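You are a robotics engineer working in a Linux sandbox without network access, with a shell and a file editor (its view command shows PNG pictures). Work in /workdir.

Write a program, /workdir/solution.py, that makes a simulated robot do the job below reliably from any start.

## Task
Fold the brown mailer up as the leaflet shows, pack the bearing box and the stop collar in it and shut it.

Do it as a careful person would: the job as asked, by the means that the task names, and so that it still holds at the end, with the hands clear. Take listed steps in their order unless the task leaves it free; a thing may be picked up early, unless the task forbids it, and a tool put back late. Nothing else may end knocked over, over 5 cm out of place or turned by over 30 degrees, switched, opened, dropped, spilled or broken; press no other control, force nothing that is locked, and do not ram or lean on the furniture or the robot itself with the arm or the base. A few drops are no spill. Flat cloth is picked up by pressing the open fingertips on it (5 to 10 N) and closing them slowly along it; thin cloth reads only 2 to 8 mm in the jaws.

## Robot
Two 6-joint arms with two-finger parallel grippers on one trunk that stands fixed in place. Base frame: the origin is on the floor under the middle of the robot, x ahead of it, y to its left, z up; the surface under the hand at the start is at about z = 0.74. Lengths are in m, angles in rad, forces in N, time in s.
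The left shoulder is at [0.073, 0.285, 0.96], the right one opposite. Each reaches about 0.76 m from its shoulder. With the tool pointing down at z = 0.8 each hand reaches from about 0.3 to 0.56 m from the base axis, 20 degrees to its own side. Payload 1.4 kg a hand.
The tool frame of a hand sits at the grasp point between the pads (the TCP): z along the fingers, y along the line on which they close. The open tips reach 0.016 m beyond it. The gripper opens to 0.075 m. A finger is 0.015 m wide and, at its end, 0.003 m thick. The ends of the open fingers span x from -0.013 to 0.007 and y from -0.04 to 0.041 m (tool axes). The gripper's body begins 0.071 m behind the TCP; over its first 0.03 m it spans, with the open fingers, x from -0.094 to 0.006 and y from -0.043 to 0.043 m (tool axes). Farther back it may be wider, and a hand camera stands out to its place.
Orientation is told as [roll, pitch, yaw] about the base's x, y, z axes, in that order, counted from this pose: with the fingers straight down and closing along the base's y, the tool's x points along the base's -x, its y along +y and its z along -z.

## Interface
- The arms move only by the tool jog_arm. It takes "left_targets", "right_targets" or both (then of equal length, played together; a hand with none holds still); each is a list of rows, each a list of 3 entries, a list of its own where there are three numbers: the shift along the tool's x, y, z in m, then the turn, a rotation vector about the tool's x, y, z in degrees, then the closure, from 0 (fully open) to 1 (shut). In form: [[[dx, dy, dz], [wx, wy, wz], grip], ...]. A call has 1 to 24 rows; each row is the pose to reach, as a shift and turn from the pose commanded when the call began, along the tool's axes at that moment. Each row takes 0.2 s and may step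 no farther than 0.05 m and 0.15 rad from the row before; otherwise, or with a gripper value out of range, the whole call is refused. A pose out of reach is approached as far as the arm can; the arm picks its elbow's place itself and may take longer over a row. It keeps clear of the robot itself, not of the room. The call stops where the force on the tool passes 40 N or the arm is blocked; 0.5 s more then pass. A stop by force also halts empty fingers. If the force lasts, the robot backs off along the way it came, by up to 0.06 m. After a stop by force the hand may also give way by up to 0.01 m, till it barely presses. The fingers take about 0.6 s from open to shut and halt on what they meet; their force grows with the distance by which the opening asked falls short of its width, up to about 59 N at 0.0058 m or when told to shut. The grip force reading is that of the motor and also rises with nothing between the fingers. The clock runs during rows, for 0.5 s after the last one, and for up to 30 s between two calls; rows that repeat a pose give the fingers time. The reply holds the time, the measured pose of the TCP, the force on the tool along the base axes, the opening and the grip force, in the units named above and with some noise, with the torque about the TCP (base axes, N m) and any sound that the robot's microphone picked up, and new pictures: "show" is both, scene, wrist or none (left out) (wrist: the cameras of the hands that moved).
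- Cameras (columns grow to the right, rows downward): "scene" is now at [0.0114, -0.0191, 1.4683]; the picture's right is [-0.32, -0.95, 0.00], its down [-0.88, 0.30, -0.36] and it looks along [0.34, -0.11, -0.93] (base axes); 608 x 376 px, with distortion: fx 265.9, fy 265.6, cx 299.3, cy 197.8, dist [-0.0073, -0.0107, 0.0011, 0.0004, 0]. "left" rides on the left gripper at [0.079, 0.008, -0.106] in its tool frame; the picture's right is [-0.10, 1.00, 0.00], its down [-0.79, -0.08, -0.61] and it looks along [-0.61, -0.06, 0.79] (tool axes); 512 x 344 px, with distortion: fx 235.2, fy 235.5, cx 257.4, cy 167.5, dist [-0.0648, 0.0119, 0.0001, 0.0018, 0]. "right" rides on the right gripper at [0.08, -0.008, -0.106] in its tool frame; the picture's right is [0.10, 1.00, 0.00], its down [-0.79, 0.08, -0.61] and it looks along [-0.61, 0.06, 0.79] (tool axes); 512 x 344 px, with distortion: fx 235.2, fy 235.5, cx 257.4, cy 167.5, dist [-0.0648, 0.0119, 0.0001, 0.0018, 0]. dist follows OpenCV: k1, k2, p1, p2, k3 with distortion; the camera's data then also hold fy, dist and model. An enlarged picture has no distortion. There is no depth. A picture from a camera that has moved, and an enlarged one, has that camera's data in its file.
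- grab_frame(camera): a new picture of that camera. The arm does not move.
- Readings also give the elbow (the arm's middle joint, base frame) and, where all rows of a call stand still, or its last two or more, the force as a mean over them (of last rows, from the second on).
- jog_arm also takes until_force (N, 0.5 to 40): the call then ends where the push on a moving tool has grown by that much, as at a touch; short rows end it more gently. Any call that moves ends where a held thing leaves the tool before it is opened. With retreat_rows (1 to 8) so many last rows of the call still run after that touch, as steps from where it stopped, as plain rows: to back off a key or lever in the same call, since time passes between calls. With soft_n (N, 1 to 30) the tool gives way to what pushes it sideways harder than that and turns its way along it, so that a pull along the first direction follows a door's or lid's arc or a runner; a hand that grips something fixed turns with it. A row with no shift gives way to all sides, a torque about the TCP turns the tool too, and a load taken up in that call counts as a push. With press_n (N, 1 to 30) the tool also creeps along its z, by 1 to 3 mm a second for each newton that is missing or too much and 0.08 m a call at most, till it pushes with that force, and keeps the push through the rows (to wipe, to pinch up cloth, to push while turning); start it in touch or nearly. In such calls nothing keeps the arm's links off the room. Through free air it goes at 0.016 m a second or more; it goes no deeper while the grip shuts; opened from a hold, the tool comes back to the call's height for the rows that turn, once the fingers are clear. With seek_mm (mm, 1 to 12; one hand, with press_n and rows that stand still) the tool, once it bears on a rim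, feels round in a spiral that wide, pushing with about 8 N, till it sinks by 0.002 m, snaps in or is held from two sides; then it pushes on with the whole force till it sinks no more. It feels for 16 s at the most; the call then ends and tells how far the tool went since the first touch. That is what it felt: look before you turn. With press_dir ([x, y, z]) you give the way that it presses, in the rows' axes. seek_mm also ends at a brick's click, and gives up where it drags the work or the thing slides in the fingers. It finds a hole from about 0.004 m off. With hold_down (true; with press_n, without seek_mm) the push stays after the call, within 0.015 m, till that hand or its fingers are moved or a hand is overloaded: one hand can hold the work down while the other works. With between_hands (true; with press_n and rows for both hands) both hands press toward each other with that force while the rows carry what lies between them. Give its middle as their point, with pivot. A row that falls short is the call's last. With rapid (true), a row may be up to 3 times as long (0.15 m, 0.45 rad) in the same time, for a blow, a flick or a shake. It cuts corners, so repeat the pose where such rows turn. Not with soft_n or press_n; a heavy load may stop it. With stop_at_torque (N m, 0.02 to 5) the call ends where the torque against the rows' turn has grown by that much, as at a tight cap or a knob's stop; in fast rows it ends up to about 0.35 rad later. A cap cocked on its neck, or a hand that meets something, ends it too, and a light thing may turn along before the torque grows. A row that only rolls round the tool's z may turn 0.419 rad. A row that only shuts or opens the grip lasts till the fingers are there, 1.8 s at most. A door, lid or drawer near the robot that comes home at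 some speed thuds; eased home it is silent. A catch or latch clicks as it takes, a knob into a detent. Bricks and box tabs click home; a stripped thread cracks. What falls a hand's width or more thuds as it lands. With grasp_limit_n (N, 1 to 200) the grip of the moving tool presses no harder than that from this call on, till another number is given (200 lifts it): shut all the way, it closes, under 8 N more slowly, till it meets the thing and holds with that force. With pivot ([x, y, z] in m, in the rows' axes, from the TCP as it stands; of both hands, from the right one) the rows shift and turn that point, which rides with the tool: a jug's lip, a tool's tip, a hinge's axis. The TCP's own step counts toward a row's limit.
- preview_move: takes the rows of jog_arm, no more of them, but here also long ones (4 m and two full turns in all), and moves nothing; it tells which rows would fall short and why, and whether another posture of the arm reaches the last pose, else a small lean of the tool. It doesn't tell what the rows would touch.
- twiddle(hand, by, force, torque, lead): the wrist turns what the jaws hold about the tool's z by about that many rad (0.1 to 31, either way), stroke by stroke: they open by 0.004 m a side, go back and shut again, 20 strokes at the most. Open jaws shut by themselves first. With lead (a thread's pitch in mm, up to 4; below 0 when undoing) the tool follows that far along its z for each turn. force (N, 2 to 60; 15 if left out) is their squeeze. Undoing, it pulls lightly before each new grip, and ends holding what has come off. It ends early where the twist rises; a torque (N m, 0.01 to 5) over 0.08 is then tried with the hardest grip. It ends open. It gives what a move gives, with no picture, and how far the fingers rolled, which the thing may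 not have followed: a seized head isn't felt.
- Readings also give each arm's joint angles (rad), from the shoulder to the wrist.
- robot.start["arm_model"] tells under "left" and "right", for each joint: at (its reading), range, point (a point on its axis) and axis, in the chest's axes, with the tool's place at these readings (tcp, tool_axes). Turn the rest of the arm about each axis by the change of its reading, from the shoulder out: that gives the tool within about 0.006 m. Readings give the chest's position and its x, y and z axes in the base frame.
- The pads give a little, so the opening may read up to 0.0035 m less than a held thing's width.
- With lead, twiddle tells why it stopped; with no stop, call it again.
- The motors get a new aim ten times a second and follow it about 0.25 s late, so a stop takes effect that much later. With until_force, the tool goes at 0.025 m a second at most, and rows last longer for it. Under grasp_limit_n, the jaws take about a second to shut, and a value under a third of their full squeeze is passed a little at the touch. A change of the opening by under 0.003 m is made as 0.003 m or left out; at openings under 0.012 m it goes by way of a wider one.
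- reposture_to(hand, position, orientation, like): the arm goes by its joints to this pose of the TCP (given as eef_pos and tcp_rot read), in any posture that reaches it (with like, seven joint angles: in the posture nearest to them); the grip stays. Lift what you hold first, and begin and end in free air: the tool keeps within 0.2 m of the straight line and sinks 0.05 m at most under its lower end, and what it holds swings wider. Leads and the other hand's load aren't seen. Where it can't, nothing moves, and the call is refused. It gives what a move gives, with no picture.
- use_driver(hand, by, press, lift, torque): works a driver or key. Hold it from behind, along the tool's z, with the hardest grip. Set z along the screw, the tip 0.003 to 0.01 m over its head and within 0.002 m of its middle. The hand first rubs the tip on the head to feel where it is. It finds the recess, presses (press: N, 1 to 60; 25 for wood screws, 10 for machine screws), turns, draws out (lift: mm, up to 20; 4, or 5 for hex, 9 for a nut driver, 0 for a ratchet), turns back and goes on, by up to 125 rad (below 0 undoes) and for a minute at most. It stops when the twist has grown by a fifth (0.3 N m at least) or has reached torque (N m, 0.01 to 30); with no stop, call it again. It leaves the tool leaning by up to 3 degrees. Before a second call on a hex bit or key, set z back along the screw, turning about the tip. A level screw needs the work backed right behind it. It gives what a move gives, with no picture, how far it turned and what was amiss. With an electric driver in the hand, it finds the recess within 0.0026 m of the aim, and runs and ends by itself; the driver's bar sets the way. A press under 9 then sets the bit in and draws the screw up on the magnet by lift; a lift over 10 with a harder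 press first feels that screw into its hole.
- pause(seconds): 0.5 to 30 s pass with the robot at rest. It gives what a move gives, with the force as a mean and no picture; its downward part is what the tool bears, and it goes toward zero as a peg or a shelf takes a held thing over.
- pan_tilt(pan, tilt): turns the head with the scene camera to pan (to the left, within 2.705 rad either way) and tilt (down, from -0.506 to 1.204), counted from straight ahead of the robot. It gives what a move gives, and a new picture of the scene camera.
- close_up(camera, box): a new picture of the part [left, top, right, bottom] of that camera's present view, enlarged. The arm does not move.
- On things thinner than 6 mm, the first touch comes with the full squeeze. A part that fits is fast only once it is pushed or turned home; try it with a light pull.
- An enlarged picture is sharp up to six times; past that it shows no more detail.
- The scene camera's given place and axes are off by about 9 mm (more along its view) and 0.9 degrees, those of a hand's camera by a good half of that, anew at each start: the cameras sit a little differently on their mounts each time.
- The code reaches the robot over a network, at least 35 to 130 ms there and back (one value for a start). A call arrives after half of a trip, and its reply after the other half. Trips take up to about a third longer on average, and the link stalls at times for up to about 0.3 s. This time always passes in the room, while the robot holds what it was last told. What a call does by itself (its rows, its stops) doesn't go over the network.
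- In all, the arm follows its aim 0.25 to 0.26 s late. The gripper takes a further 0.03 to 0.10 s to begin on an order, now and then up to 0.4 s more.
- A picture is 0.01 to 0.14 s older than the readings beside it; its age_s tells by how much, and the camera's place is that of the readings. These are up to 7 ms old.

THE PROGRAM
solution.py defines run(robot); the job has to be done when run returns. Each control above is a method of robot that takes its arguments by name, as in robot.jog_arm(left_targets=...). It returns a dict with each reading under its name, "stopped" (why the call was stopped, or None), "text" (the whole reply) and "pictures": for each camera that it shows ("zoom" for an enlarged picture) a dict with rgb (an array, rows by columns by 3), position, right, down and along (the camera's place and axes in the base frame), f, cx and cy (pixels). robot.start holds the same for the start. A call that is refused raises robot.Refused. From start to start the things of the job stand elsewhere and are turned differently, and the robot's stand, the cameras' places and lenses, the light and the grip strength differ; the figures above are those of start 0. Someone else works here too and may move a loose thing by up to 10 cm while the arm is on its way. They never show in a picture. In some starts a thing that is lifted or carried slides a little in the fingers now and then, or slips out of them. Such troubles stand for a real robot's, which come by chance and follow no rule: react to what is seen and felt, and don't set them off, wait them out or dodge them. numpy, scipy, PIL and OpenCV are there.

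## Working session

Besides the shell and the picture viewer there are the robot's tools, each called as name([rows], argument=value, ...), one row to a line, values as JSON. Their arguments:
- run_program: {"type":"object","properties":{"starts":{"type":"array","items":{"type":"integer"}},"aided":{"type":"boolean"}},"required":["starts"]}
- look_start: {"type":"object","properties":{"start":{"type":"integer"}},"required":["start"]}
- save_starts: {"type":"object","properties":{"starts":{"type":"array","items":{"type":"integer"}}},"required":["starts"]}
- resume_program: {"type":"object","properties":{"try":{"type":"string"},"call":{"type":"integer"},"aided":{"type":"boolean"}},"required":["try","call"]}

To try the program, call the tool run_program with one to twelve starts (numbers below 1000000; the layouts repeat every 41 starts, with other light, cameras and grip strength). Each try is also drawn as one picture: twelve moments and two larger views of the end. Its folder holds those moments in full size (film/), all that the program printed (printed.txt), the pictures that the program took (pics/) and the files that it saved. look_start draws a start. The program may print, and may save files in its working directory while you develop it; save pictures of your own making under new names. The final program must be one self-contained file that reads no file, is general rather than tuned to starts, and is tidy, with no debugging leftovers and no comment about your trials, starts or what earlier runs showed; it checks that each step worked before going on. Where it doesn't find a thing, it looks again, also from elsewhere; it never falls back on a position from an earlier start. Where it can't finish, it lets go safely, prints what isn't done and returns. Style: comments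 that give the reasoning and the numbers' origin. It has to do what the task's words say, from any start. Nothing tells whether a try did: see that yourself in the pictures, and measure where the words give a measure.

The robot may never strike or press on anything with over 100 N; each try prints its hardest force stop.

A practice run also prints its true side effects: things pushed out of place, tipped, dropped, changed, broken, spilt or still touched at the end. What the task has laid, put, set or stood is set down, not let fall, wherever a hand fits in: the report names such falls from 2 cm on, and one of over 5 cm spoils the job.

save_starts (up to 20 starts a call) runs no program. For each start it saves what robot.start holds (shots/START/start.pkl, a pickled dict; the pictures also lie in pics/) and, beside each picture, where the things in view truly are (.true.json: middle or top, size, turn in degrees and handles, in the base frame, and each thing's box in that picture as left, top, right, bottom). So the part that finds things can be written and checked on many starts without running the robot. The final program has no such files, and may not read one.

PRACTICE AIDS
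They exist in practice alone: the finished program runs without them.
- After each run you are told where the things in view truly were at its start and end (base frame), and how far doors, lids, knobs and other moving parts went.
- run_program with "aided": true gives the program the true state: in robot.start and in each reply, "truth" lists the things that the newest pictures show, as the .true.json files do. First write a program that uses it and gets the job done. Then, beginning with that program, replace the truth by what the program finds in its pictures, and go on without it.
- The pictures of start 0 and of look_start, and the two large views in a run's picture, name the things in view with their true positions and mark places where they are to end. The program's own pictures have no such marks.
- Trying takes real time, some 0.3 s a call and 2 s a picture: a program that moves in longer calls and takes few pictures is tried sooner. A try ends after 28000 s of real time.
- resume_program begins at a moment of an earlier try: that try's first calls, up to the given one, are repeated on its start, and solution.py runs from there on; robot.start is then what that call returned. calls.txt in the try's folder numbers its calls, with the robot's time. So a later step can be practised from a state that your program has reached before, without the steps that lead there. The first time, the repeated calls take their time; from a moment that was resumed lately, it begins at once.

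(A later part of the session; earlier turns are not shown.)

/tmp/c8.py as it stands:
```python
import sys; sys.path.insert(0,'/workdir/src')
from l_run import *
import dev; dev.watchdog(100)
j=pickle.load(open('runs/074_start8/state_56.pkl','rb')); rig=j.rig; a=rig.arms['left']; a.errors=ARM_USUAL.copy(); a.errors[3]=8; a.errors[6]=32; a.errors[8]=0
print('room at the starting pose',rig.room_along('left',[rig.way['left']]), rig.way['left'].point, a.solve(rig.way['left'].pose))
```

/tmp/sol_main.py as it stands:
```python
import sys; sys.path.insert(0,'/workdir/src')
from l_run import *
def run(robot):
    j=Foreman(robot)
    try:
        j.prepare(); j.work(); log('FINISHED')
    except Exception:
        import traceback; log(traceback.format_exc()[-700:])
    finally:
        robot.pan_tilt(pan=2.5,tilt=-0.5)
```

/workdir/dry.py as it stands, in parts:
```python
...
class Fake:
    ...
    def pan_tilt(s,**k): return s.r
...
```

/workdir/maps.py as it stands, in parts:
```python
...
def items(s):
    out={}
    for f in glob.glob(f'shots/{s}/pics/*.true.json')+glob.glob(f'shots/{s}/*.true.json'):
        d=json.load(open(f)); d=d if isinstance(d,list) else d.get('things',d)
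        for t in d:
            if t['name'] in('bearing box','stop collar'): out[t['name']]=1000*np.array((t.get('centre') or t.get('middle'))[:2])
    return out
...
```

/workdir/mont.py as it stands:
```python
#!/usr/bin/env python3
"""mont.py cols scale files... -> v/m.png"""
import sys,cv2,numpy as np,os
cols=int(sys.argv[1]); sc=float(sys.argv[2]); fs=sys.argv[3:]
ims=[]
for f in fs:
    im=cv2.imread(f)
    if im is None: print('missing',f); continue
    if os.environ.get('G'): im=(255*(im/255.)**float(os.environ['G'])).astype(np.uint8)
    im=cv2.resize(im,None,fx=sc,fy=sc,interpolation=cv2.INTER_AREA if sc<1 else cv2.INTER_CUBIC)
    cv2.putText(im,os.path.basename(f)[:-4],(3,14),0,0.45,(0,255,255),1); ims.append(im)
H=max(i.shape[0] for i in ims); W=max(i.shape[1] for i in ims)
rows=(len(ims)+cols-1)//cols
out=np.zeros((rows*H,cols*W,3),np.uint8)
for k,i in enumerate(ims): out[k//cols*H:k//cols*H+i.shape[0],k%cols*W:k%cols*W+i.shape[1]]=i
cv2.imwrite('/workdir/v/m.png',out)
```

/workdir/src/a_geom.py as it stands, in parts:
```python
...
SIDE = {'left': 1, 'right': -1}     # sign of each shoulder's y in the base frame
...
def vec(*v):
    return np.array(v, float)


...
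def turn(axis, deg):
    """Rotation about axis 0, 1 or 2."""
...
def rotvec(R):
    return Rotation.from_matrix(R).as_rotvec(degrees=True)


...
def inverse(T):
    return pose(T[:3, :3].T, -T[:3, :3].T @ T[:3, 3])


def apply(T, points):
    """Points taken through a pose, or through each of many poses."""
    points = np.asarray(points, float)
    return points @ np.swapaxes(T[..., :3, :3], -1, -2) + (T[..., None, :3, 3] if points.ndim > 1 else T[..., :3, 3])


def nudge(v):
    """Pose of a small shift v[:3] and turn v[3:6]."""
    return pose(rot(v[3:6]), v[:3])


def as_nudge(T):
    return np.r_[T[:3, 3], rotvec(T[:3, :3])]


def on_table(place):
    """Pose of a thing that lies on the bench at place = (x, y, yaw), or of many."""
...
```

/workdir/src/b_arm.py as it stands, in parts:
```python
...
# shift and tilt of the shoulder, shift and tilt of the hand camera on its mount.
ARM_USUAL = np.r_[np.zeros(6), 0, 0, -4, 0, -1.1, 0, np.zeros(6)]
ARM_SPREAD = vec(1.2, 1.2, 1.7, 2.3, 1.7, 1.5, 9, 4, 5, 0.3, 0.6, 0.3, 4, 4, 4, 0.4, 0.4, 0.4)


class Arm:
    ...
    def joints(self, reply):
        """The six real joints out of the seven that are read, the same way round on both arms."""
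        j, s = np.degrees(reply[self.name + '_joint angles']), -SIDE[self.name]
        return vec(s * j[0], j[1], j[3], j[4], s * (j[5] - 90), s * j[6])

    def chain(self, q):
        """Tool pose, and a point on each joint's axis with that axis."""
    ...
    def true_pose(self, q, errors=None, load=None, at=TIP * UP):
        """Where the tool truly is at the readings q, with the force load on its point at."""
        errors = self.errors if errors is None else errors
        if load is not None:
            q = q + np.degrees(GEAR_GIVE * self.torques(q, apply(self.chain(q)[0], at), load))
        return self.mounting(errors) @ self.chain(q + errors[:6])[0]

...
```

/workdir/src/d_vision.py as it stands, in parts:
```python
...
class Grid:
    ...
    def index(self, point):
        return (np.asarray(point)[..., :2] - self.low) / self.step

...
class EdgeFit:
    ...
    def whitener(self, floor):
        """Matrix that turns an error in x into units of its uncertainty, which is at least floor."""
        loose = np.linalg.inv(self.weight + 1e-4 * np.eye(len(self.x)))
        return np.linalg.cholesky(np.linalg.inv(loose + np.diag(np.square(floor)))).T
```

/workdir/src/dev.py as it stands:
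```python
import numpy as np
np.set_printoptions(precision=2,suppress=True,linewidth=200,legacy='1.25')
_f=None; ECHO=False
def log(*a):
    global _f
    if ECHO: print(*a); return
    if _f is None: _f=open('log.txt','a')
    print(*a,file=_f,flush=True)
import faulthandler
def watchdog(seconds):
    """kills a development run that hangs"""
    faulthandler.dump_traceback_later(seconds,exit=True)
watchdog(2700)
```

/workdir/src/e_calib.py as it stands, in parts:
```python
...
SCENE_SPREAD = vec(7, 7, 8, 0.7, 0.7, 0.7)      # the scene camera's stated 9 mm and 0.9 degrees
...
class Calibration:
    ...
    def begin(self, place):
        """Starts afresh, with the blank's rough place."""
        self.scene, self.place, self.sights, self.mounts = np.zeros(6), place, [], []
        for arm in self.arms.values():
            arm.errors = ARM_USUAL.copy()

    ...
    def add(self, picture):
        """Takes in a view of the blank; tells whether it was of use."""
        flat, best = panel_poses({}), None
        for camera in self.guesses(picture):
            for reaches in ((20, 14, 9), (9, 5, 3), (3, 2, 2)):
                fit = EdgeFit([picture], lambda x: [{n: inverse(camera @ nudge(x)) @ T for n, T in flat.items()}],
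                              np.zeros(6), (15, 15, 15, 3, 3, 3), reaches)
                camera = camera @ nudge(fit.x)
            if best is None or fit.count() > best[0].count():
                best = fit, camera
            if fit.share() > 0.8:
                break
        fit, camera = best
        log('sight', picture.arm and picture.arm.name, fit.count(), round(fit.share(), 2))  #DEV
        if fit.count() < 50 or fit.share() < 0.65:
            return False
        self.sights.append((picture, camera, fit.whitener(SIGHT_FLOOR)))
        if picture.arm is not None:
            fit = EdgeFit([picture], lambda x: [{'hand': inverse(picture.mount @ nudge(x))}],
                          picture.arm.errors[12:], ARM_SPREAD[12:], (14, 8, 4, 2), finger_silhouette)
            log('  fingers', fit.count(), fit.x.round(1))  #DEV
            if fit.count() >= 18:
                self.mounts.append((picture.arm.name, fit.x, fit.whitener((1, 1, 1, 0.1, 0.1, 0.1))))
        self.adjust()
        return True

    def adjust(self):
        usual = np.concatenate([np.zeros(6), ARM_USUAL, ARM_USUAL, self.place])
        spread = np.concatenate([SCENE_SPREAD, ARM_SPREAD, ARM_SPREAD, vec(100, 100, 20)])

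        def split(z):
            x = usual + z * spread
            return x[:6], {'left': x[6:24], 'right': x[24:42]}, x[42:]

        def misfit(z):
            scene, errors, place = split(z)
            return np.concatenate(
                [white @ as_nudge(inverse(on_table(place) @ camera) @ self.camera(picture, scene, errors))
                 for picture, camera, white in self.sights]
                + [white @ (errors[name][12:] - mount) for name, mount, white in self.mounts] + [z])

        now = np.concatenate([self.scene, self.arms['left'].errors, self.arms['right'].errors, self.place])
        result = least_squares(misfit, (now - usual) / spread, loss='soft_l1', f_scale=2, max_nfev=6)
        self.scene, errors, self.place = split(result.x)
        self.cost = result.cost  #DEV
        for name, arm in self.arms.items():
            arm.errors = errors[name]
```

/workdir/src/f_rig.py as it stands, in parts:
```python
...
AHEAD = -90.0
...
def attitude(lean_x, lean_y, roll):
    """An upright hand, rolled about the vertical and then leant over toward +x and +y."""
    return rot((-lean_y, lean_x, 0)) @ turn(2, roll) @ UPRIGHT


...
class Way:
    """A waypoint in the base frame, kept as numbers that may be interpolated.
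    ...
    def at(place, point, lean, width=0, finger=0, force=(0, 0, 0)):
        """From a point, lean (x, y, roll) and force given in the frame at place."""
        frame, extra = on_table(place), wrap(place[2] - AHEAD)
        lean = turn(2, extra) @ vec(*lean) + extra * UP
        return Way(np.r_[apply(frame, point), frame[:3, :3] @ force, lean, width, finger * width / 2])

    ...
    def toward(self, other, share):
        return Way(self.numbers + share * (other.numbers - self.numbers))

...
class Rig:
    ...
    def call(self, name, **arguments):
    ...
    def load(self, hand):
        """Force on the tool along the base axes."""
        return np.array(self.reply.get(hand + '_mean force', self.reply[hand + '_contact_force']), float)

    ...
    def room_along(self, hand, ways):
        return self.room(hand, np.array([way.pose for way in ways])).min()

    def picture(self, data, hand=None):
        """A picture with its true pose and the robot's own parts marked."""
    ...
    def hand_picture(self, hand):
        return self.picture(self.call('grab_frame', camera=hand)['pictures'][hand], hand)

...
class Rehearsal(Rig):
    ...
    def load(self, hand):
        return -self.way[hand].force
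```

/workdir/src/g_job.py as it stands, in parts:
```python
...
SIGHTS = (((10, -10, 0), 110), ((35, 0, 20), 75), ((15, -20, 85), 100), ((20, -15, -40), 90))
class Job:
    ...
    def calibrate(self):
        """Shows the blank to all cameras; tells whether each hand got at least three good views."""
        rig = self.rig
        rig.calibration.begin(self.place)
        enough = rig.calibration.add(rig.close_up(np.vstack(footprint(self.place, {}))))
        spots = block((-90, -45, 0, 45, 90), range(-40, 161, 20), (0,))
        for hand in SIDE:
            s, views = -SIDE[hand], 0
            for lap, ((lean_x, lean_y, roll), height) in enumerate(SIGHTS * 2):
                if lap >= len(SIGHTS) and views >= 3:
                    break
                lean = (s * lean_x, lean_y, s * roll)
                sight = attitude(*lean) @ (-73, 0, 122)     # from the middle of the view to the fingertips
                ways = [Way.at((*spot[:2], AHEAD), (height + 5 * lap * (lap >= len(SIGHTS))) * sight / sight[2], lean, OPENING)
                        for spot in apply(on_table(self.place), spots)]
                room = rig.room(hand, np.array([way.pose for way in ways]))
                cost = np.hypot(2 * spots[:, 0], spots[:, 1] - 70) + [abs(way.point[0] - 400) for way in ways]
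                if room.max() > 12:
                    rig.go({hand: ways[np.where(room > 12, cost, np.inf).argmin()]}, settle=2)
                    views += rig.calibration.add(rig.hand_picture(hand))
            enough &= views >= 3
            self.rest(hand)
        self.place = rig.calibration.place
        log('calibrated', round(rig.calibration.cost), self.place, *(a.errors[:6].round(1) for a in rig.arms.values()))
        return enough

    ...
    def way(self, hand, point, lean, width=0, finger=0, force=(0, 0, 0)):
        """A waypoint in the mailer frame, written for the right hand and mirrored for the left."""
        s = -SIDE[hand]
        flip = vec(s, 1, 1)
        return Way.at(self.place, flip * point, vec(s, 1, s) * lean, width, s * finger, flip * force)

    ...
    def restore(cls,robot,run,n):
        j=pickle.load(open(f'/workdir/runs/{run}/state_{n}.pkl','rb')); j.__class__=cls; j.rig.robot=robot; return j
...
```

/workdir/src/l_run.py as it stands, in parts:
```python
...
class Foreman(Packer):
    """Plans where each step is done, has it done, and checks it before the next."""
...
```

```bash
cd /workdir; cat >> /tmp/c8.py <<'E'
rng=np.random.default_rng(0); R=[]
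for _ in range(400):
    lean=(rng.uniform(-50,0),rng.uniform(-25,15),rng.uniform(-90,50)); sight=attitude(*lean)@(-73,0,122)
    if sight[2]<50: continue
    spot=apply(on_table(j.place),(rng.uniform(-150,-20),rng.uniform(0,150),0))
    w=Way.at((*spot[:2],AHEAD),rng.uniform(90,130)*sight/sight[2],lean,OPENING)
    R.append(rig.room_along('left',[rig.way['left'].toward(w,t) for t in np.linspace(0,1,8)]))
print(len(R),'of 400 pass the first test;',sum(r>=15 for r in R),'pass the second; sight',sight)
E
timeout 120 python3 /tmp/c8.py; grep -n "sight" src/g_job.py | cut -c1-170; ls -la runs/079_start8/.link runs/077_start8 | head -20
```

```text
room at the starting pose 45.49055980141898 [340. 190. 950.] (array([-18.75,  15.39,  90.24,  74.37,  -0.  , -18.75]), 13.63158425694013)
0 of 400 pass the first test; 0 pass the second; sight [131.5   31.79 -43.71]
63:                sight = attitude(*lean) @ (-73, 0, 122)     # from the middle of the view to the fingertips
64:                ways = [Way.at((*spot[:2], AHEAD), (height + 5 * lap * (lap >= len(SIGHTS))) * sight / sight[2], lean, OPENING)
211:        r.calibration=copy(r.calibration); r.calibration.sights=[]
runs/077_start8:
total 1276
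drwxr-xr-x   4 agent agent    4096 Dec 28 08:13 .
drwxr-xr-x 110 agent agent    4096 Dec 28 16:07 ..
-rw-r--r--   1 agent agent    1062 Jan  1  1970 calls.txt
drwxr-xr-x   2 agent agent    4096 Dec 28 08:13 film
-rw-r--r--   1 agent agent 1275900 Jan  1  1970 film.png
-rw-r--r--   1 agent agent     675 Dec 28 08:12 log.txt
drwxr-xr-x   2 agent agent    4096 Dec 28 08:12 pics
-rw-r--r--   1 agent agent       0 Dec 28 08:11 printed.txt
-rw-r--r--   1 agent agent    1238 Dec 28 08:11 solution.py

runs/079_start8/.link:
total 36
drwxr-xr-x 2 agent agent 4096 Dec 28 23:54 .
drwxr-xr-x 4 agent agent 4096 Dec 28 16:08 ..
-rw-r--r-- 1 agent agent 5615 Jan  1  1970 answer0
-rw-r--r-- 1 agent agent 4856 Jan  1  1970 answer1
-rw-r--r-- 1 agent agent  352 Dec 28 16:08 call1
-rw-r--r-- 1 agent agent    4 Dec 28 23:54 end
```

```bash
cd /workdir; sed -i 's/if sight\[2\]<50/if -sight[2]<50/' /tmp/c8.py; timeout 120 python3 /tmp/c8.py | tail -1; cat > solution.py <<'E'
import sys; sys.path.insert(0,'/workdir/src')
from l_run import *
import dev; dev.watchdog(420)
def run(robot):
    j=Foreman.restore(robot,'074_start8',56); rig=j.rig; a=rig.arms['left']; rng=np.random.default_rng(0); out=[]
    a.errors=ARM_USUAL.copy(); a.errors[3]=8; a.errors[6]=32; a.errors[8]=0
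    try:
        rig.go({'right':Way.at((0,0,AHEAD),(420,340,215),(0,-10,0),OPENING)})
        for _ in range(300):
            lean=(rng.uniform(-50,0),rng.uniform(-25,15),rng.uniform(-90,50)); sight=attitude(*lean)@(-73,0,122)
            if -sight[2]<50 or len(out)>=22: continue
            spot=apply(on_table(j.place),(rng.uniform(-150,-20),rng.uniform(0,150),0))
            w=Way.at((*spot[:2],AHEAD),rng.uniform(90,130)*sight/sight[2],lean,OPENING)
            path=[rig.way['left'].toward(w,t) for t in np.linspace(0,1,8)]
            if rig.room_along('left',path)<15: continue
            rig.go({'left':w},settle=2); d=rig.call('grab_frame',camera='left')['pictures']['left']
            out.append((d,{k:v for k,v in rig.reply.items() if k!='pictures'}))
    except Exception:
        import traceback; log(traceback.format_exc()[-700:])
    finally:
        pickle.dump((out,rig.truth['brown mailer']),open('views.pkl','wb'))
        robot.pan_tilt(pan=2.5,tilt=-0.5)
E
```

```text
360 of 400 pass the first test; 282 pass the second; sight [134.08   6.66 -46.82]
```

resume_program(try="074_start8", call=56, aided=true)

```text
start 8: the program ran to its end; ended at 174 s after 46 calls; force stops 0; side effects: none; picture: runs/080_start8/film.png
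truly, at the start (base frame, m): brown mailer middle [0.38, -0.196, 0.741], turned -69.0 degrees; bearing box middle [0.391, 0.217, 0.749], turned 128.0 degrees; brown mailer inside top [0.384, -0.194, 0.743], turned -69.0 degrees; stop collar middle [0.55, -0.389, 0.748], turned 141.0 degrees; brown mailer right front ear middle [0.34, -0.334, 0.741], turned to -0.0 degrees (shut 90.0, open 0.0); brown mailer right inner wall middle [0.449, -0.377, 0.741], turned to 0.0 degrees (shut 90.0, open 0.0); brown mailer right wall top middle [0.437, -0.345, 0.741], turned to 0.0 degrees (shut 90.0, open 0.0); brown mailer right outer wall middle [0.424, -0.313, 0.741], turned to -0.0 degrees (shut 90.0, open 0.0); brown mailer front wall middle [0.298, -0.227, 0.741], turned to 0.0 degrees (shut 90.0, open 0.0)
truly, at the end (base frame, m): brown mailer middle [0.349, -0.125, 0.742], turned -106.0 degrees; brown mailer inside top [0.353, -0.126, 0.743], turned -106.0 degrees; stop collar middle [0.5, -0.511, 0.748], turned 127.0 degrees; brown mailer left inner wall middle [0.402, 0.061, 0.742], turned to 0.0 degrees (shut 90.0, open 0.0); brown mailer left wall top middle [0.393, 0.028, 0.742], turned to 0.0 degrees (shut 90.0, open 0.0); brown mailer left outer wall middle [0.383, -0.005, 0.742], turned to 0.0 degrees (shut 90.0, open 0.0); brown mailer left back ear middle [0.464, -0.038, 0.742], turned to 1.4 degrees (shut 90.0, open 0.0); brown mailer left front ear middle [0.297, 0.009, 0.742], turned to 0.0 degrees (shut 90.0, open 0.0); brown mailer left lid wing middle [0.546, -0.072, 0.742], turned to 0.0 degrees (shut 90.0, open 0.0); brown mailer right inner wall middle [0.296, -0.312, 0.742], turned to 0.0 degrees (shut 90.0, open 0.0); brown mailer right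 wall top middle [0.305, -0.279, 0.742], turned to 0.0 degrees (shut 90.0, open 0.0); brown mailer right back ear middle [0.401, -0.26, 0.742], turned to 0.0 degrees (shut 90.0, open 0.0); brown mailer right outer wall middle [0.315, -0.245, 0.742], turned to 0.0 degrees (shut 90.0, open 0.0); brown mailer back wall middle [0.434, -0.149, 0.742], turned to 0.0 degrees (shut 90.0, open 0.0); brown mailer right lid wing middle [0.488, -0.274, 0.742], turned to 0.0 degrees (shut 90.0, open 0.0); brown mailer front wall middle [0.265, -0.101, 0.742], turned to -0.0 degrees (shut 90.0, open 0.0)
truly, parts that move: brown mailer right front ear turns from 90 (shut) to 0 (open) degrees: -0 at the start, -0 to -0 on the way, 0 at the end; brown mailer right inner wall turns from 90 (shut) to 0 (open) degrees: 0 at the start, 0 to 0 on the way, 0 at the end; brown mailer right wall top turns from 90 (shut) to 0 (open) degrees: 0 at the start, 0 to 0 on the way, 0 at the end; brown mailer right outer wall turns from 90 (shut) to 0 (open) degrees: -0 at the start, -0 to -0 on the way, 0 at the end; brown mailer front wall turns from 90 (shut) to 0 (open) degrees: 0 at the start, 0 to 0 on the way, -0 at the end; brown mailer left outer wall turns from 90 (shut) to 0 (open) degrees: -0 at the start, -0 to -0 on the way, 0 at the end; brown mailer left back ear turns from 90 (shut) to 0 (open) degrees: 0 at the start, 0 to 1.5 on the way, 1.4 at the end; brown mailer left wall top turns from 90 (shut) to 0 (open) degrees: 0 at the start, 0 to 0 on the way, 0 at the end
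```

```bash
cd /workdir; cp /tmp/sol_main.py solution.py; R=$(ls -t runs | head -1); echo $R; cat runs/$R/log.txt | tail -5; cat > /tmp/c9.py <<E
import sys; sys.path.insert(0,'/workdir/src')
from l_run import *
import dev; dev.watchdog(200); np.set_printoptions(precision=1,suppress=True)
j=pickle.load(open('runs/074_start8/state_56.pkl','rb')); rig=j.rig; a=rig.arms['left']; c=rig.calibration
out,m=pickle.load(open('runs/$R/views.pkl','rb')); a.errors=ARM_USUAL.copy(); a.errors[3]=8; a.errors[6]=32; a.errors[8]=0; a.errors[12:]=(2.5,4,2.8,.1,.1,0)
c.place=vec(1000*m['centre'][0],1000*m['centre'][1],j.place[2]); c.adjust=lambda:None; c.sights=[]; c.mounts=[]; D=[]
for d,r in out:
    rig.reply=r; p=rig.picture(d,'left')
    if c.add(p):
        _,cam,w=c.sights[-1]; T=on_table(c.place)@cam@inverse(p.mount@nudge(a.errors[12:])); N=a.chain(p.joints)[0]; Z=turn(2,p.joints[0])
        print(p.joints.round().astype(int),(Z.T@(T[:3,3]-N[:3,3])).round().astype(int),Z.T@rotvec(T[:3,:3]@N[:3,:3].T)); D.append((p.joints,p.mount,cam,w))
    else: print('x')
pickle.dump((D,c.place,c.mounts),open('/tmp/v8.pkl','wb'))
E
timeout 220 python3 /tmp/c9.py; rm -f log.txt
```

```text
080_start8
[-23  16 111  25  11  59] [ -4  12 -18] [2.9 7.7 0.1]
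[-40  57  56  51  18 -28] [ -9  20 -15] [ 2.8  7.9 -0.5]
[-52  23 105  24 -13 -62] [ -4  25 -17] [ 2.5  7.6 -0.2]
[  4  17 115  35  35  87] [ -5  -2 -13] [ 2.8  6.5 -0.4]
[ -49   39   84   29    6 -100] [ -6  26 -29] [ 2.6  7.8 -0. ]
[-43  27 101  28   6  27] [ -8  20 -16] [ 2.6  8.3 -0.5]
[-29  49  73  47  28 -71] [ -1  12 -14] [ 2.5  7.2 -0.7]
[-17  50  82  33  46 -41] [  3   6 -15] [ 2.3  6.6 -0.3]
[-21 -16 148  13  21  50] [ -1  10 -23] [2.9 7.3 0.3]
[-2 36 89 61 40 43] [ 0 -1 -1] [ 2.2  6.2 -1.4]
[-24  42  76  55  32  -4] [-1 12 -9] [ 2.4  6.8 -0.9]
[-51  41  72  53  -2 -67] [ -9  25 -16] [ 2.5  8.3 -0.6]
[-43  24 110  22  25 -56] [ -3  19 -23] [ 2.7  7.  -0.6]
[-29  46  89  27  44 -68] [  5  11 -18] [ 2.6  6.8 -0.2]
[-35  51  56  70  16  17] [-6 19 -7] [ 2.3  7.8 -1. ]
[-10  37 103  27  47  -8] [  3   2 -10] [ 2.5  6.6 -0.5]
[-34  45  75  42   8 -75] [ -4  17 -17] [ 2.6  7.9 -0.4]
[-38  22 124   0  20 -89] [  1  19 -28] [2.6 7.4 0.4]
[-44  25 102  30  -6  29] [ -8  21 -14] [ 2.3  8.4 -0.2]
[-37  42  71  51   6  12] [ -8  17 -10] [ 2.7  8.1 -0.8]
[-48  51  60  53  -5 -35] [-11  21 -13] [ 2.9  8.9 -0.1]
[-17  35  86  54  32  67] [-3  7 -9] [ 2.6  6.8 -1. ]cat: runs/080_start8/log.txt: No such file or directory
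```

```bash
cd /workdir; cat > /tmp/c10.py <<'E'
import sys; sys.path.insert(0,'/workdir/src')
from l_run import *
import dev; dev.watchdog(200); np.set_printoptions(precision=1,suppress=True)
D,place,M=pickle.load(open('/tmp/v8.pkl','rb')); a=Arm('left')
sp=ARM_SPREAD.copy(); sp[:6]=(2,2,2,5,4,4); sp[6:9]=40
def mis(e,pl): return [as_nudge(inverse(on_table(pl)@cam)@a.true_pose(q,e)@m@nudge(e[12:])) for q,m,cam,w in D]
def f(z):
    e=ARM_USUAL+z[:18]*sp
    return np.concatenate([d[3]@r for d,r in zip(D,mis(e,place+z[18:]*(.5,.5,.3)))]+[w@(e[12:]-x) for n,x,w in M]+[z])
r=least_squares(f,np.zeros(21),loss='soft_l1',f_scale=2); e=ARM_USUAL+r.x[:18]*sp; print(round(r.cost),e); print(np.linalg.norm(r.fun[:6*len(D)].reshape(-1,6),axis=1))
print(np.array(mis(e,place+r.x[18:]*(.5,.5,.3))).std(0))
R=pickle.load(open('/tmp/cal.pkl','rb')); s,pl,S,_,_=[x for x in R if x[0]==8][0]
for h,q,m,_,cam,w in S:
    if h=='left': d=as_nudge(inverse(on_table(pl)@cam)@a.true_pose(q,e)@m@nudge(e[12:])); print(q.round(),d,np.linalg.norm(w@d).round())
E=np.array([x for k,x in enumerate(pickle.load(open('/tmp/E.pkl','rb'))) if k!=14]+[np.r_[e,1]])
print('mean',E.mean(0),'\nstd',E.std(0))
for k in (6,7,8):
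    X=np.column_stack([E[:,:6],np.ones(len(E))]); c=np.linalg.lstsq(X,E[:,k],rcond=None)[0]; print(k,c,(E[:,k]-X@c).std().round(1))
for q in ((0,8,102,70,0,0),(0,20,100,60,0,0),(0,30,80,70,0,0)):
    T,P,ax=a.chain(q); print(q,T[:3,3].round(),'\n',-np.radians(np.cross(ax,T[:3,3]-P)).T)
E
timeout 220 python3 /tmp/c10.py
```

```text
159 [ 0.3  0.4 -0.1  7.7 -1.8  1.2 25.1 -7.7 -8.2  0.5 -0.6  0.   2.7  4.7  3.5  0.3 -0.1  0.1]
[ 2.   6.9 14.3  1.4  5.   3.8  3.   4.5  2.5  5.4  2.7  2.7  3.8  2.1  3.7  2.9  2.6  3.4  2.9  3.   4.1  3.7]
[1.6 1.6 1.1 0.1 0.3 0.3]
[-37.  53.  72.  34.  28. -23.] [ 6.  -8.3 -0.9  2.   1.  -0.5] 30.0
[-52.  39.  83.  34.  -5.  33.] [-0.2  0.1 -0.1 -0.3  0.2  0.7] 7.0
[-50.  50.  67.  34.   3. -90.] [ 1.1  0.2 -0.5  0.1 -0.7 -0.1] 4.0
mean [-0.2  0.4  0.5  0.8  0.3 -0.6  4.8  2.5 -0.9  0.1 -0.8 -0.  -0.5 -0.9  2.8 -0.3  0.  -0.   0. ] 
std [0.5 0.4 0.5 2.5 1.1 2.3 9.1 4.5 3.1 0.2 0.3 0.  2.5 4.1 5.5 0.3 0.2 0.2 1. ]
6 [ 1.   3.4  4.3  3.4 -0.   0.1 -0.9] 2.1
7 [-5.8  1.2 -0.4 -0.2  2.6 -0.9 -0. ] 1.2
8 [ 0.2  3.4  1.6 -0.9 -0.2 -0.4 -2.5] 1.1
(0, 8, 102, 70, 0, 0) [323. 300. 954.] 
 [[ 0.   0.1  4.7  4.2 -0.  -0. ]
 [-4.6 -0.  -0.  -0.   2.9 -0.8]
 [-0.   4.2  3.6 -0.8 -0.  -0. ]]
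(0, 20, 100, 60, 0, 0) [368. 300. 897.] 
 [[ 0.   1.1  5.4  4.2 -0.  -0. ]
 [-5.4 -0.  -0.  -0.   2.9 -0.8]
 [-0.   5.   3.5 -0.8 -0.  -0. ]]
(0, 30, 80, 70, 0, 0) [419. 300. 921.] 
 [[ 0.   0.7  4.7  4.2 -0.  -0. ]
 [-6.3 -0.  -0.  -0.   2.9 -0.8]
 [-0.   5.9  3.6 -0.8 -0.  -0. ]]
```

```bash
cd /workdir; python3 - <<'E'
p='src/b_arm.py'; s=open(p).read()
s=s.replace('''ARM_USUAL = np.r_[np.zeros(6), 0, 0, -4, 0, -1.1, 0, np.zeros(6)]
ARM_SPREAD = vec(1.2, 1.2, 1.7, 2.3, 1.7, 1.5, 9, 4, 5, 0.3, 0.6, 0.3, 4, 4, 4, 0.4, 0.4, 0.4)
''','''ARM_USUAL = np.r_[0, 0.4, 0.4, 0, 0, 0, 2, 0, -1, 0, -0.8, 0, np.zeros(6)]
ARM_SPREAD = vec(0.7, 0.7, 0.8, 3.5, 1.7, 2.7, 3.5, 2.5, 2.5, 0.3, 0.4, 0.3, 4, 4, 4, 0.4, 0.4, 0.4)
# The tool is off by degrees but only by millimetres. So a joint's zero comes with the shift
# that keeps the tool in place in the usual posture: these are its levers, in mm a degree.
LEVERS = np.array([(0, 1, 4.7, 3.7, 0, 0), (-5.5, 0, 0, 0, 2.8, -0.8), (0, 4.2, 3, -0.8, 0, 0)])
''')
open(p,'w').write(s)
p='src/e_calib.py'; s=open(p).read()
s=s.replace('''        self.scene, self.place, self.sights, self.mounts = np.zeros(6), place, [], []
''','''        self.scene, self.place, self.sights, self.mounts = np.zeros(6), place, [], {}
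        self.solution = np.zeros(42)
''')
s=s.replace('''                self.mounts.append((picture.arm.name, fit.x, fit.whitener((1, 1, 1, 0.1, 0.1, 0.1))))''','''                self.mounts[picture] = fit.x, fit.whitener((1, 1, 1, 0.1, 0.1, 0.1))''')
s=s[:s.index('    def adjust(self):')]+'''    def misfits(self, scene, errors, place):
        """How far each view is from what these errors foretell, in its own standard deviations."""
        return np.array([white @ as_nudge(inverse(on_table(place) @ camera) @ self.camera(picture, scene, errors))
                         for picture, camera, white in self.sights])

    def adjust(self):
        """Solves for the likeliest errors, given all views and the errors' usual spread."""
        def split(z):
            errors = {}
            for hand, part in (('left', z[6:24]), ('right', z[24:42])):
                errors[hand] = ARM_USUAL + part * ARM_SPREAD
                errors[hand][6:9] += LEVERS @ (part * ARM_SPREAD)[:6]
            return z[:6] * SCENE_SPREAD, errors, self.place + z[42:] * (100, 100, 20)

        def misfit(z):
            scene, errors, place = split(z)
            mounts = [white @ (errors[picture.arm.name][12:] - x) for picture, (x, white) in self.mounts.items()]
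            return np.concatenate([*self.misfits(scene, errors, place), *mounts, z])

        result = least_squares(misfit, np.r_[self.solution, 0, 0, 0], loss='soft_l1', f_scale=2, max_nfev=8)
        self.solution = result.x[:42]
        self.scene, errors, self.place = split(result.x)
        self.cost = result.cost  #DEV
        for hand, arm in self.arms.items():
            arm.errors = errors[hand]

    def review(self):
        """A view that is at odds with the others is fitted anew from where they put it, or dropped.

        Good views misfit by 2 to 5 standard deviations, wrongly fitted ones by 15 or more."""
        def odds():
            return np.linalg.norm(self.misfits(None, None, self.place), axis=1)
        for _ in range(3):
            if len(self.sights) < 4 or odds().max() < 8:
                break
            log('review', odds().round(1))
            picture = self.sights.pop(odds().argmax())[0]
            self.adjust()
            picture.pose = self.camera(picture)
            if self.add(picture) and odds()[-1] > 8:
                self.sights.pop()
                self.adjust()

    def views(self, hand):
        return sum(picture.arm is self.arms[hand] for picture, _, _ in self.sights)
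'''
open(p,'w').write(s)
p='src/g_job.py'; s=open(p).read()
s=s.replace("            s, views = -SIDE[hand], 0\n","            s = -SIDE[hand]\n")
s=s.replace('''                if lap >= len(SIGHTS) and views >= 3:
                    break
''','''                if lap >= len(SIGHTS):
                    rig.calibration.review()
                    if rig.calibration.views(hand) >= 4:
                        break
''')
s=s.replace("views += rig.calibration.add(rig.hand_picture(hand))","rig.calibration.add(rig.hand_picture(hand))")
s=s.replace("enough &= views >= 3","enough &= rig.calibration.views(hand) >= 3")
s=s.replace("r.calibration.sights=[]","r.calibration.sights=[]; r.calibration.mounts={}")
open(p,'w').write(s)
p='offc.py'; s=open(p).read()
s=s.replace("seen.append((n,c,ok,round(rig.calibration.cost),p))","seen.append((n,c,ok,round(rig.calibration.cost),p))\n        if len(seen) in (5,9): rig.calibration.review()")
s=s.replace("*resid(j),j.rig","*resid(j),j.rig.calibration.place,j.rig")
open(p,'w').write(s)
E
for s in 0 1 3 5 8 14; do (timeout 300 python3 offc.py 074 $s > /tmp/o$s.txt 2>&1 &) ; done; sleep 75; cat /tmp/o{0,1,3,5,8,14}.txt | cut -c1-330; grep review log.txt; rm -f log.txt; nproc
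```

```text
0 [(3, 'z', 0), (5, 'l', 46), (8, 'l', 5), (10, 'l', 12), (13, 'l', 18), (17, 'r', 20), (19, 'r', 21), (22, 'r', 24), (25, 'r', 25)] 0.5 1.1 2.2 2.8 3.4 1.2 2.1 1.5 1.1 [358.1 -94.9 -20.4] [-0.1  0.3  0.3  0.  -0.2 -4.5  0.8  4.5 -0.9] [ 0.   0.2  0.3 -2.1  0.   1.7 -7.7 -2.   0.3]
1 [(3, 'z', 26), (5, 'l', 34), (8, 'l', 7), (10, 'l', 12), (13, 'l', 19), (17, 'r', 22), (19, 'r', 23), (22, 'r', 28), (25, 'r', 32)] 0.5 1.9 2.9 2.4 3.5 1.8 2.2 1.5 2.5 [ 281.1  -17.6 -105.3] [-0.   0.6  0.4  3.4  0.4  0.4 16.4  0.9 -1.8] [ 0.3  0.6  0.8  0.2  0.3 -2.7  5.   0.9  1.8]
3 [(3, 'z', 66), (5, 'l', 43), (8, 'l', 7), (10, 'l', 12), (13, 'l', 15), (17, 'r', 18), (19, 'r', 20), (22, 'r', 27), (25, 'r', 28)] 0.3 1.7 1.5 1.5 1.8 2.8 2.4 1.7 1.4 [ 407.6   11.  -102.3] [-0.1  0.5  0.1 -2.3  0.4 -0.2 -7.9  2.2  0.5] [-0.5  0.5  0.7  2.5 -0.8 -4.1 13.9  2.6 -0.4]
5 [(3, 'z', 65), (5, 'l', 51), (8, 'l', 21), (11, 'l', 16), (14, 'l', 25), (18, 'r', 35), (20, 'r', 30), (23, 'r', 36), (26, 'r', 46)] 0.7 2.0 2.6 1.8 3.9 2.2 1.5 3.2 4.0 [ 246.8   18.1 -114.8] [-0.4  0.9  0.7  0.4 -0.4  0.7  3.4  1.1  2.1] [ 0.6  0.1  1.   3.8  2.3 -3.9 19.5  4.4 -3.4]
8 [(3, 'z', 20), (6, 'l', 471), (8, 'l', 375), (11, 'l', 329), (13, 'l', 382), (17, 'r', 15), (20, 'r', 10), (22, 'r', 15), (25, 'r', 20)] 0.2 1.1 1.1 1.0 2.3 1.9 2.3 [ 381.7 -192.7  -68.9] [-0.1  0.5  0.5  8.1 -1.9  0.5 33.1 -5.3 -7.6] [ 0.2  0.1  0.3 -0.2  1.  -1.2  0.4  3.6 -1.7]
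14 [(3, 'z', 1), (6, 'l', 6), (8, 'l', 6), (11, 'l', 11), (14, 'l', 14), (18, 'r', 24), (20, 'r', 23), (23, 'r', 33), (26, 'r', 40)] 0.2 2.6 1.0 2.3 2.0 2.5 2.8 3.2 3.1 [543.6 -14.1 136.5] [-0.1  0.6  0.5 -2.2  1.5  0.8 -3.1  5.3  2.5] [ 0.4 -0.1  1.1  2.   2.  -4.4 11.5  5.3 -3.1]
review [ 0.2 72.5 22.7  5.7  9.4]
review [ 0.5 23.3  3.6  6. ]
2
```

```bash
cd /workdir; ./lg 074_start1 'SAVED.*lift_front' 30 | cut -c1-200 | head -26; echo; tail -22 runs/074_start5/log.txt | cut -c1-160 | head -12; cat src/k_goods.py
```

```text
SAVED 94 before lift_front 181s
96 touch cop -43 F [-0.9 -0.1 -7.6] tips [-55.4 -44.4 6.2] [-54.7 -119.2 2.2] w74.9 g 0.0 | BW=41 LLW=21 M[481, 92, 742] -74.0
97 down cop -19 F [-6.4 4.9 -20.7] tips [-51.9 -44.1 3.9] [-51.4 -118.6 0.7] w74.6 g 0.0 | BW=41 LLW=21 M[481, 92, 741] -74.0
98 down cop 7 F [-7.2 2.1 -24.2] tips [-51.7 -45.6 3] [-51.3 -120.2 0.4] w74.6 g 0.0 | BW=41 LLW=21 M[481, 92, 741] -74.0
99 closed cop 31 F [-6.3 -0.3 -24] tips [-53.2 -48 2] [-52.7 -121.6 0.2] w73.6 g 10.1 | BW=41 LLW=21 M[481, 92, 741] -74.0
100 tilted cop 42 F [-3.7 -11.8 -17.1] tips [-56.4 -51.4 4.9] [-55.3 -108.1 39] w66.2 g 5.8 | BW=41 FW=35 LLW=21 M[481, 92, 741] -74.0
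REACH 104 right 1.0 [33 72 26 73 -27 -71]
 > 106 right hand out of reach, approached as far as the arm can: row 10 (row 10: the arm would meet the other arm; short by 0.005 m and 0.017 rad)
MISSED lift_front a pose was out of reach
 > 107 left hand out of reach, approached as far as the arm can: row 4 (row 4: the arm would meet the other arm; short by 0.021 m and 0.0 rad)
REACH 108 right -18.4 [30 72 14 87 -28 -75]

 ~~~~~~~~~~~~^^
 File "/workdir/src/l_run.py", line 63, in retreat
 rig.go({hand: [here] * 3 + [back, back.raised(max(TABLE + 130 - back.point[2], 0))]}, step=25, grasp_limit_n=200)
 ~~~~~~^^^^^^^^^^^^^^^^^^^^^^^^^^^^^^^^^^^^^^^^^^^^^^^^^^^^^^^^^^^^^^^^^^^^^^^^^^^^^^^^^^^^^^^^^^^^^^^^^^^^^^^^^^^
 File "/workdir/src/f_rig.py", line 143, in go
 self.play(rows + rows[-1:] * settle, **options)
 ~~~~~~~~~^^^^^^^^^^^^^^^^^^^^^^^^^^^^^^^^^^^^^^
 File "/workdir/src/f_rig.py", line 155, in play
 self.check(rows) #DEV
 ~~~~~~~~~~^^^^^^
 File "/workdir/src/f_rig.py", line 243, in check
 if m<-4: raise Failed('reach')
 ^^^^^^^^^^^^^^^^^^^^^
a_geom.Failed: reach

sight right 95 0.9
  fingers 17 [-2.4  1.9 -5.3 -0.  -0.   0. ]
sight right 121 0.93
  fingers 15 [-3.7  1.3 -1.1  0.   0.  -0.2]
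sight right 136 0.79
  fingers 21 [-3.2  1.3 -5.2  0.   0.   0. ]
NEAR 19 {'shelf right': 0}
sight right 96 0.93
  fingers 20 [-1.9  0.8 -5.7 -0.4  0.   0.1]
calibrated 48 [ 239.05   14.83 -114.79] [-0.4  1.1  0.3  0.6 -0.3  0.5] [ 0.7  0.2  0.8  3.8  2.2 -3.8]
locate () [ 239.    15.  -114.8] moved [-0.1  0.2  0. ] 145 0.94 iou 0.987 |  M[248, 18, 741] -114.0
Traceback (most recent call last):
from j_move import *  #DEV


# ---------------------------------------------------------------- handling the goods

def holding(spot, roll, pitch, floor=0):
    """Level jaws round a thing at spot, the hand pitched toward its camera, the tips 4 mm off the floor."""
    lean = (pitch * sin(roll), -pitch * cos(roll), roll)
    way = Way.at((*spot[:2], AHEAD), (0, 0, floor + 4 + 6 * abs(sin(pitch))), lean, OPENING)
    return way.but(way.point - 8 * way.pose[:3, 2] / way.pose[2, 2] * (1, 1, 0))    # the pads bear 8 mm up


class Packer(Mover):
    """Moves the goods out of the way, and later into the tray."""

    def grasp(self, hand, spot, rolls, pitch):
        """The best way to hold a thing at spot with one of these rolls: (merit, roll)."""
        card = np.vstack([apply(on_table(self.place) @ T, EDGES[name][0]) for name, T in panel_poses(self.angles).items()])
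        card = np.vstack([card[card[:, 2] > TABLE + 10], (0, 0, 0)])

        def merit(roll):
            way = holding(spot, roll, pitch)
            points = apply(inverse(way.pose), card)
            gap = min(box_gap(points, solid).min() for solid in hand_solids(OPENING))
            room = self.rig.room_along(hand, [way, way.raised(30), way.raised(70)])
            return min(room, gap + 10, 40) - 0.2 * abs(pitch) - 0.05 * abs(roll)
        return max((merit(roll), roll) for roll in wrap(rolls))

    def pick(self, item, hand, pitch):
        """Takes the item after a close look from above it; tells whether it is in the jaws."""
        rig, aimed = self.rig, item.place
        merit, roll = self.grasp(hand, aimed, item.rolls(), pitch)
        log('grasp', item.name, hand, aimed, roll, pitch, round(merit), rig.truth.get(item.name, {}).get('centre'))
        rig.go({hand: holding(aimed, roll, pitch).raised(60)}, settle=1)
        if not self.see(item, rig.hand_picture(hand), aimed):
            self.rest(hand)
            self.find(item)
            return False
        change = item.place - aimed
        skew = 0 if item.round else (change[2] + 45) % 90 - 45
        if np.linalg.norm(change[:2]) > 15 or abs(skew) > 8:
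            return False
        way = holding(item.place, roll + skew, pitch)
        rig.go({hand: [way.raised(30), way]}, step=15, settle=1)
        self.st('down', hand)
        rig.gripping.add(hand)
        rig.go({hand: way}, settle=4, grasp_limit_n=item.squeeze)
        self.st('grip', hand)
        if not self.holds(item, hand):
            self.release(hand, OPENING, way.raised(60))
        return hand in rig.gripping

    def holds(self, item, hand):
        """The pads give, so the opening reads up to 3.5 mm less than the item's width."""
        return abs(self.rig.width(hand) - item.width + 1.5) < 4

    def release(self, hand, width, away):
        rig = self.rig
        rig.gripping.discard(hand)
        rig.go({hand: [rig.here(hand).but(width=width)] * 3 + [away.but(width=width)]}, step=20, grasp_limit_n=200)

    def set_down(self, item, hand, goal):
        self.rig.go({hand: goal.raised(12)}, step=15)
        self.st('carried', hand)
        if not self.holds(item, hand):
            raise Missed(f'the {item.name} has slipped out')
        self.rig.go({hand: goal.raised(-4)}, step=6, settle=1)
        self.st('set', hand)

    def free_spot(self, item, busy):
        """The nearest spot off the busy ground that is well on the bench, in plain view and in easy reach."""
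        bench, points = self.rig.bench, self.spots.points
        stretch = np.hypot(points[:, 0] - 60, abs(points[:, 1]) - 300)
        wants = [busy(points) - 60, bench.margin(points) - 70, points[:, 0] - 300, 500 - stretch,
                 bench.leaflet_gap(np.column_stack([points, np.full(len(points), TABLE)])) - 100]
        wants += [np.linalg.norm(points - other.place[:2], axis=1) - 150 for other in self.items if other is not item]
        return points[np.argmax(np.minimum(wants, 0).sum(0) - 0.1 * np.linalg.norm(points - item.place[:2], axis=1))]

    def carrying_height(self, item, spot):
        """Just clear of the bench, where a slip does no harm, unless the other item lies in the way."""
        line = np.linspace(item.place[:2], spot[:2], 30)
        gap = min(np.linalg.norm(line - other.place[:2], axis=1).min() for other in self.items if other is not item)
        return 14 if gap > 90 else 36

    def park(self, item, spot):
        rig, rolls = self.rig, np.arange(-90, 91, 30)
        choices = [(hand, pitch) for hand in SIDE for pitch in (0, 20, -20, 35, -35)]
        at_item = [self.grasp(hand, item.place, item.rolls(), pitch)[0] for hand, pitch in choices]
        # A spot beyond the reach of the hand that gets at the item takes a stop between the arms.
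        for spot in (spot, vec(self.place[0], 0)):
            merits = np.minimum(at_item, [self.grasp(hand, spot, rolls, pitch)[0] for hand, pitch in choices])
            if merits.max() > min(0, max(at_item) - 5):
                break
        if merits.max() < -10:
            raise Failed(f'no hand can get at the {item.name}')
        hand, pitch = choices[merits.argmax()]
        if self.pick(item, hand, pitch):
            goal = holding(spot, self.grasp(hand, spot, rolls, pitch)[1], pitch)
            height = self.carrying_height(item, spot)
            rig.go({hand: [rig.way[hand].raised(height), goal.raised(height)]}, step=20)
            self.set_down(item, hand, goal)
            self.release(hand, OPENING, goal.raised(60))
            item.place = vec(*spot, 0)
            if not self.see(item, rig.hand_picture(hand), spot):
                self.rest(hand)
                self.find(item)
        self.rest(hand)

    def stowing(self, item):
        """The hand that will pack the item, its merit at the item, and the way that sets it in the tray."""
        (x, y), roll, pitch = item.berth
        merit, hand = max((self.grasp(hand, item.place, item.rolls(), pitch)[0], hand) for hand in SIDE)
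        spot = apply(on_table(self.place), (x, y, 0))
        return hand, merit, holding(spot, self.place[2] - AHEAD - SIDE[hand] * roll, pitch, CARD)

    def stow(self, item):
        rig, (hand, _, goal) = self.rig, self.stowing(item)
        if self.pick(item, hand, item.berth[2]):
            way = rig.way[hand]
            over = goal.but(goal.point + 90 * (UP + 0.4 * (goal.pose[:3, 2] / goal.pose[2, 2] - UP)))
            # It stays low, where a slip does no harm, until 260 mm from the tray's middle.
            share = max(1 - 260 / np.linalg.norm((way.point - goal.point)[:2]), 0)
            near = way.toward(goal, share)
            height = self.carrying_height(item, near.point)
            rig.go({hand: [way.raised(height), near.raised(height), near.toward(goal, 0.2 * (share > 0)).raised(90), over]}, step=30, settle=1)
            self.st('over', hand)
            self.set_down(item, hand, goal)
            self.release(hand, item.width + 7, over)
        self.rest(hand)

    def packed(self, item):
        """Looks into the tray for the item."""
        picture = self.rig.close_up(apply(on_table(self.place), block((-110, 110), (-70, 70), (0, WALL))))
        found = self.see(item, picture, self.place, CARD)
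        x, y, _ = apply(inverse(on_table(self.place)), (*item.place[:2], 0))
        log('packed?', item.name, found, round(x), round(y), self.rig.truth.get(item.name, {}).get('centre'))
        return found and abs(x) < 80 and abs(y) < 50
```

```bash
cd /workdir; python3 - <<'E'
import re,numpy as np
for s in (0,1,3,4,6,7,8,9,14):
    L=open(f'runs/074_start{s}/log.txt').read().splitlines(); o=[]; last=None
    for l in L:
        m=re.match(r'locate.*?\[ *(\S+) +(\S+) +(\S+).*moved \[ *(\S+) +(\S+) +(\S+) *\]',l)
        if ' slid ' in l: sl=True
        if m:
            v=np.array([float(x.strip(']')) for x in m.groups()])
            if last is not None and 'sl' in dir() and sl:
                d=v[:3]-v[3:]-last; d[2]=(d[2]+180)%360-180; o.append(f'{d.round().astype(int)}>{v[3:].round().astype(int)}')
            sl=False; last=v[:3]
    print(s,*o)
E
ls runs/074_start5/pics/*.png | tail -9 | tr '\n' ' '; python3 mont.py 3 0.8 $(ls runs/074_start5/pics/*.png | tail -8 | head -6); sed -n '/^class Item/,$p' src/e_bench.py
```

```text
0 [-36  65 -74]>[ 0  1 -2] [131  18 -14]>[5 6 3] [-66  -4  12]>[-1  1  0]
1 [42  4 19]>[-3  0  4] [147 102  12]>[11  1  1] [-11  -1  -1]>[ 9 -1  1]
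3 [-39  25 -12]>[-2  2  0] [57 31 16]>[5 3 2] [ -1 -62   4]>[ 1 -2  0]
4 [-45  -6 -66]>[-6 12  8] [ -4  36 -56]>[ 6 -4 -3] [ -8  25 -15]>[-7  6 -4] [143  86 -12]>[8 0 2] [-67 -15  14]>[ 1 -4 -1]
6 [-57 -12 -20]>[-2  4  0] [57 12 -5]>[10  4  3] [-42  11   3]>[0 0 1]
7 [  9 268  25]>[0 0 0] [133  -4   6]>[11 -1 -1] [-22   0   1]>[ 8 -3 -1] [-70 -76  -7]>[1 0 0]
8 [-16  65 -37]>[-16   5   1] [108  69   9]>[15  3  0] [-18  -3  -1]>[5 6 0]
9 [ 131 -100   -5]>[ 8 -1  1] [-48  16   2]>[3 0 0]
14 [-28 -50  41]>[-2 -5  1] [-54 -23  56]>[4 0 4] [-14 -19  15]>[10 -5 -1] [-10   5   1]>[ 6 -1 -2] [-6  1  2]>[ 6 -2 -1] [-6  2  1]>[ 6  0 -2] [-6  0  2]>[ 8  0 -2] [-8  0  2]>[ 6 -1 -2] [-6  1  2]>[ 5  0 -1] [-60 108  12]>[3 3 0]
runs/074_start5/pics/031_zoom.png runs/074_start5/pics/033_scene.png runs/074_start5/pics/035_left.png runs/074_start5/pics/039_right.png runs/074_start5/pics/042_left.png runs/074_start5/pics/046_right.png runs/074_start5/pics/049_left.png runs/074_start5/pics/053_right.png runs/074_start5/pics/055_scene.png class Item:
    """One of the two goods: its shape, its tint in a picture and where it was last seen."""

    def __init__(self, name, rim, height, tint, squeeze, berth):
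        self.name, self.tint, self.squeeze, self.berth = name, tint, squeeze, berth
        self.corners = np.array([(x, y, z) for x, y in rim for z in (0, height)], float)
        self.height, self.width = height, 2 * self.corners[:, 0].max()
        self.round = len(rim) > 4
        self.place = None

    def rolls(self):
        """Rolls of the hand at which the jaws are square to the item's sides."""
        return np.arange(0, 360, 15) if self.round else np.arange(0, 360, 90) + self.place[2] + 90

    def tinted(self, rgb):
        """Half the item's own warmth keeps clear of both card and bench."""
        return warmth(rgb) / self.tint > 0.55

    def spot(self, picture, bench, around=None, reach=130):
        """Rough place of the patch that has the item's tint and about its size, or None."""
        grid = Grid((100, -700), (800, 700), 3) if around is None else Grid(around[:2] - reach, around[:2] + reach, 2)
        rgb, seen = picture.from_above(grid, 0.7 * self.height)
        likely = ~bench.grid.lookup(bench.behind_leaflet, grid.points) & (bench.margin(grid.points) > -70)
        mask = opened(self.tinted(rgb) & seen & likely.reshape(grid.shape), 2)
        _, _, boxes, middles = cv2.connectedComponentsWithStats(cv2.dilate(mask, np.ones((3, 3), np.uint8)))
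        fitting = [(box[4], k) for k, box in enumerate(boxes) if k and
                   box[4] * grid.step ** 2 > 300 and max(box[2:4]) * grid.step < 2 * self.width]
        return grid.point(middles[max(fitting)[1]][::-1]) if fitting else None

    def fit(self, picture, spot, floor=0):
        """Exact place of the item near spot, or None if the patch there has not its outline.

        The patch's extent in 36 directions is compared with that of the item's shape; directions
        in which the robot or the picture's edge cuts it off are left out."""
        def shape(place):
            return picture.project(apply(on_table(place), self.corners + floor * UP))

        near = np.zeros(picture.size, np.uint8)
        region = picture.project(block((-60, 60), (-60, 60), (0, self.height)) + (*spot[:2], TABLE))
        cv2.fillConvexPoly(near, cv2.convexHull(region.astype(np.int32)), 1)
        rgb = cv2.GaussianBlur(picture.rgb, (0, 0), 1)
        own = self.tinted(rgb) & (near > 0) & (picture.hidden == 0)
        if own.sum() < 40:
            return None
        if not self.round:      # its shadow is bluish too, but faintly; half of its top is a white label
            blue = rgb[..., 2] - rgb[..., 0]
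            own &= blue > 0.25 * np.percentile(blue[own], 90)
            white = (rgb.min(-1) > 0.7 * np.percentile(rgb[own][:, 2], 75)) & (warmth(rgb) < 0.07)
            own |= white & (near > 0) & (picture.hidden == 0)
        own = cv2.morphologyEx(opened(own, 2), cv2.MORPH_CLOSE, np.ones((5, 5), np.uint8))
        pixels = np.argwhere(largest_hull(own))[:, ::-1].astype(float)
        if len(pixels) < 40:
            return None
        ways = np.array([(cos(a), sin(a)) for a in range(0, 360, 10)])
        extent, ends = (pixels @ ways.T).max(0), pixels[(pixels @ ways.T).argmax(0)]
        free = np.all([picture.lookup(picture.hidden, ends + 3 * way, 1) == 0 for way in ways[::4]], 0)
        if free.sum() < 14:
            return None
        scale = np.ptp(shape((*spot[:2], 0)) @ ways.T, axis=0).min() / self.width      # pixels to the mm

        def misfit(place):
            return ((shape(place) @ ways.T).max(0) - extent)[free] / scale

        best = min((least_squares(misfit, (*spot[:2], yaw), loss='soft_l1', max_nfev=25)
                    for yaw in ((0,) if self.round else (0, 30, 60))), key=lambda result: result.cost)
        miss = np.percentile(abs(best.fun), 80)
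        log('  item', self.name, best.x.round(1), 'miss', round(miss, 1), free.sum())  #DEV
        return best.x if miss < 2 + 1.5 / scale else None


def goods():
    """Sizes as measured in pictures. The carton is gripped gently, the heavy brass ring firmly."""
    return [Item('bearing box', [(27, 27), (-27, 27), (-27, -27), (27, -27)], 18, -0.33, 14, ((-25, -4), 0, 20)),
            Item('stop collar', arc(0, 0, 22, 0, 345, 24), 17, 0.45, 25, ((42, 0), 90, 0))]
```

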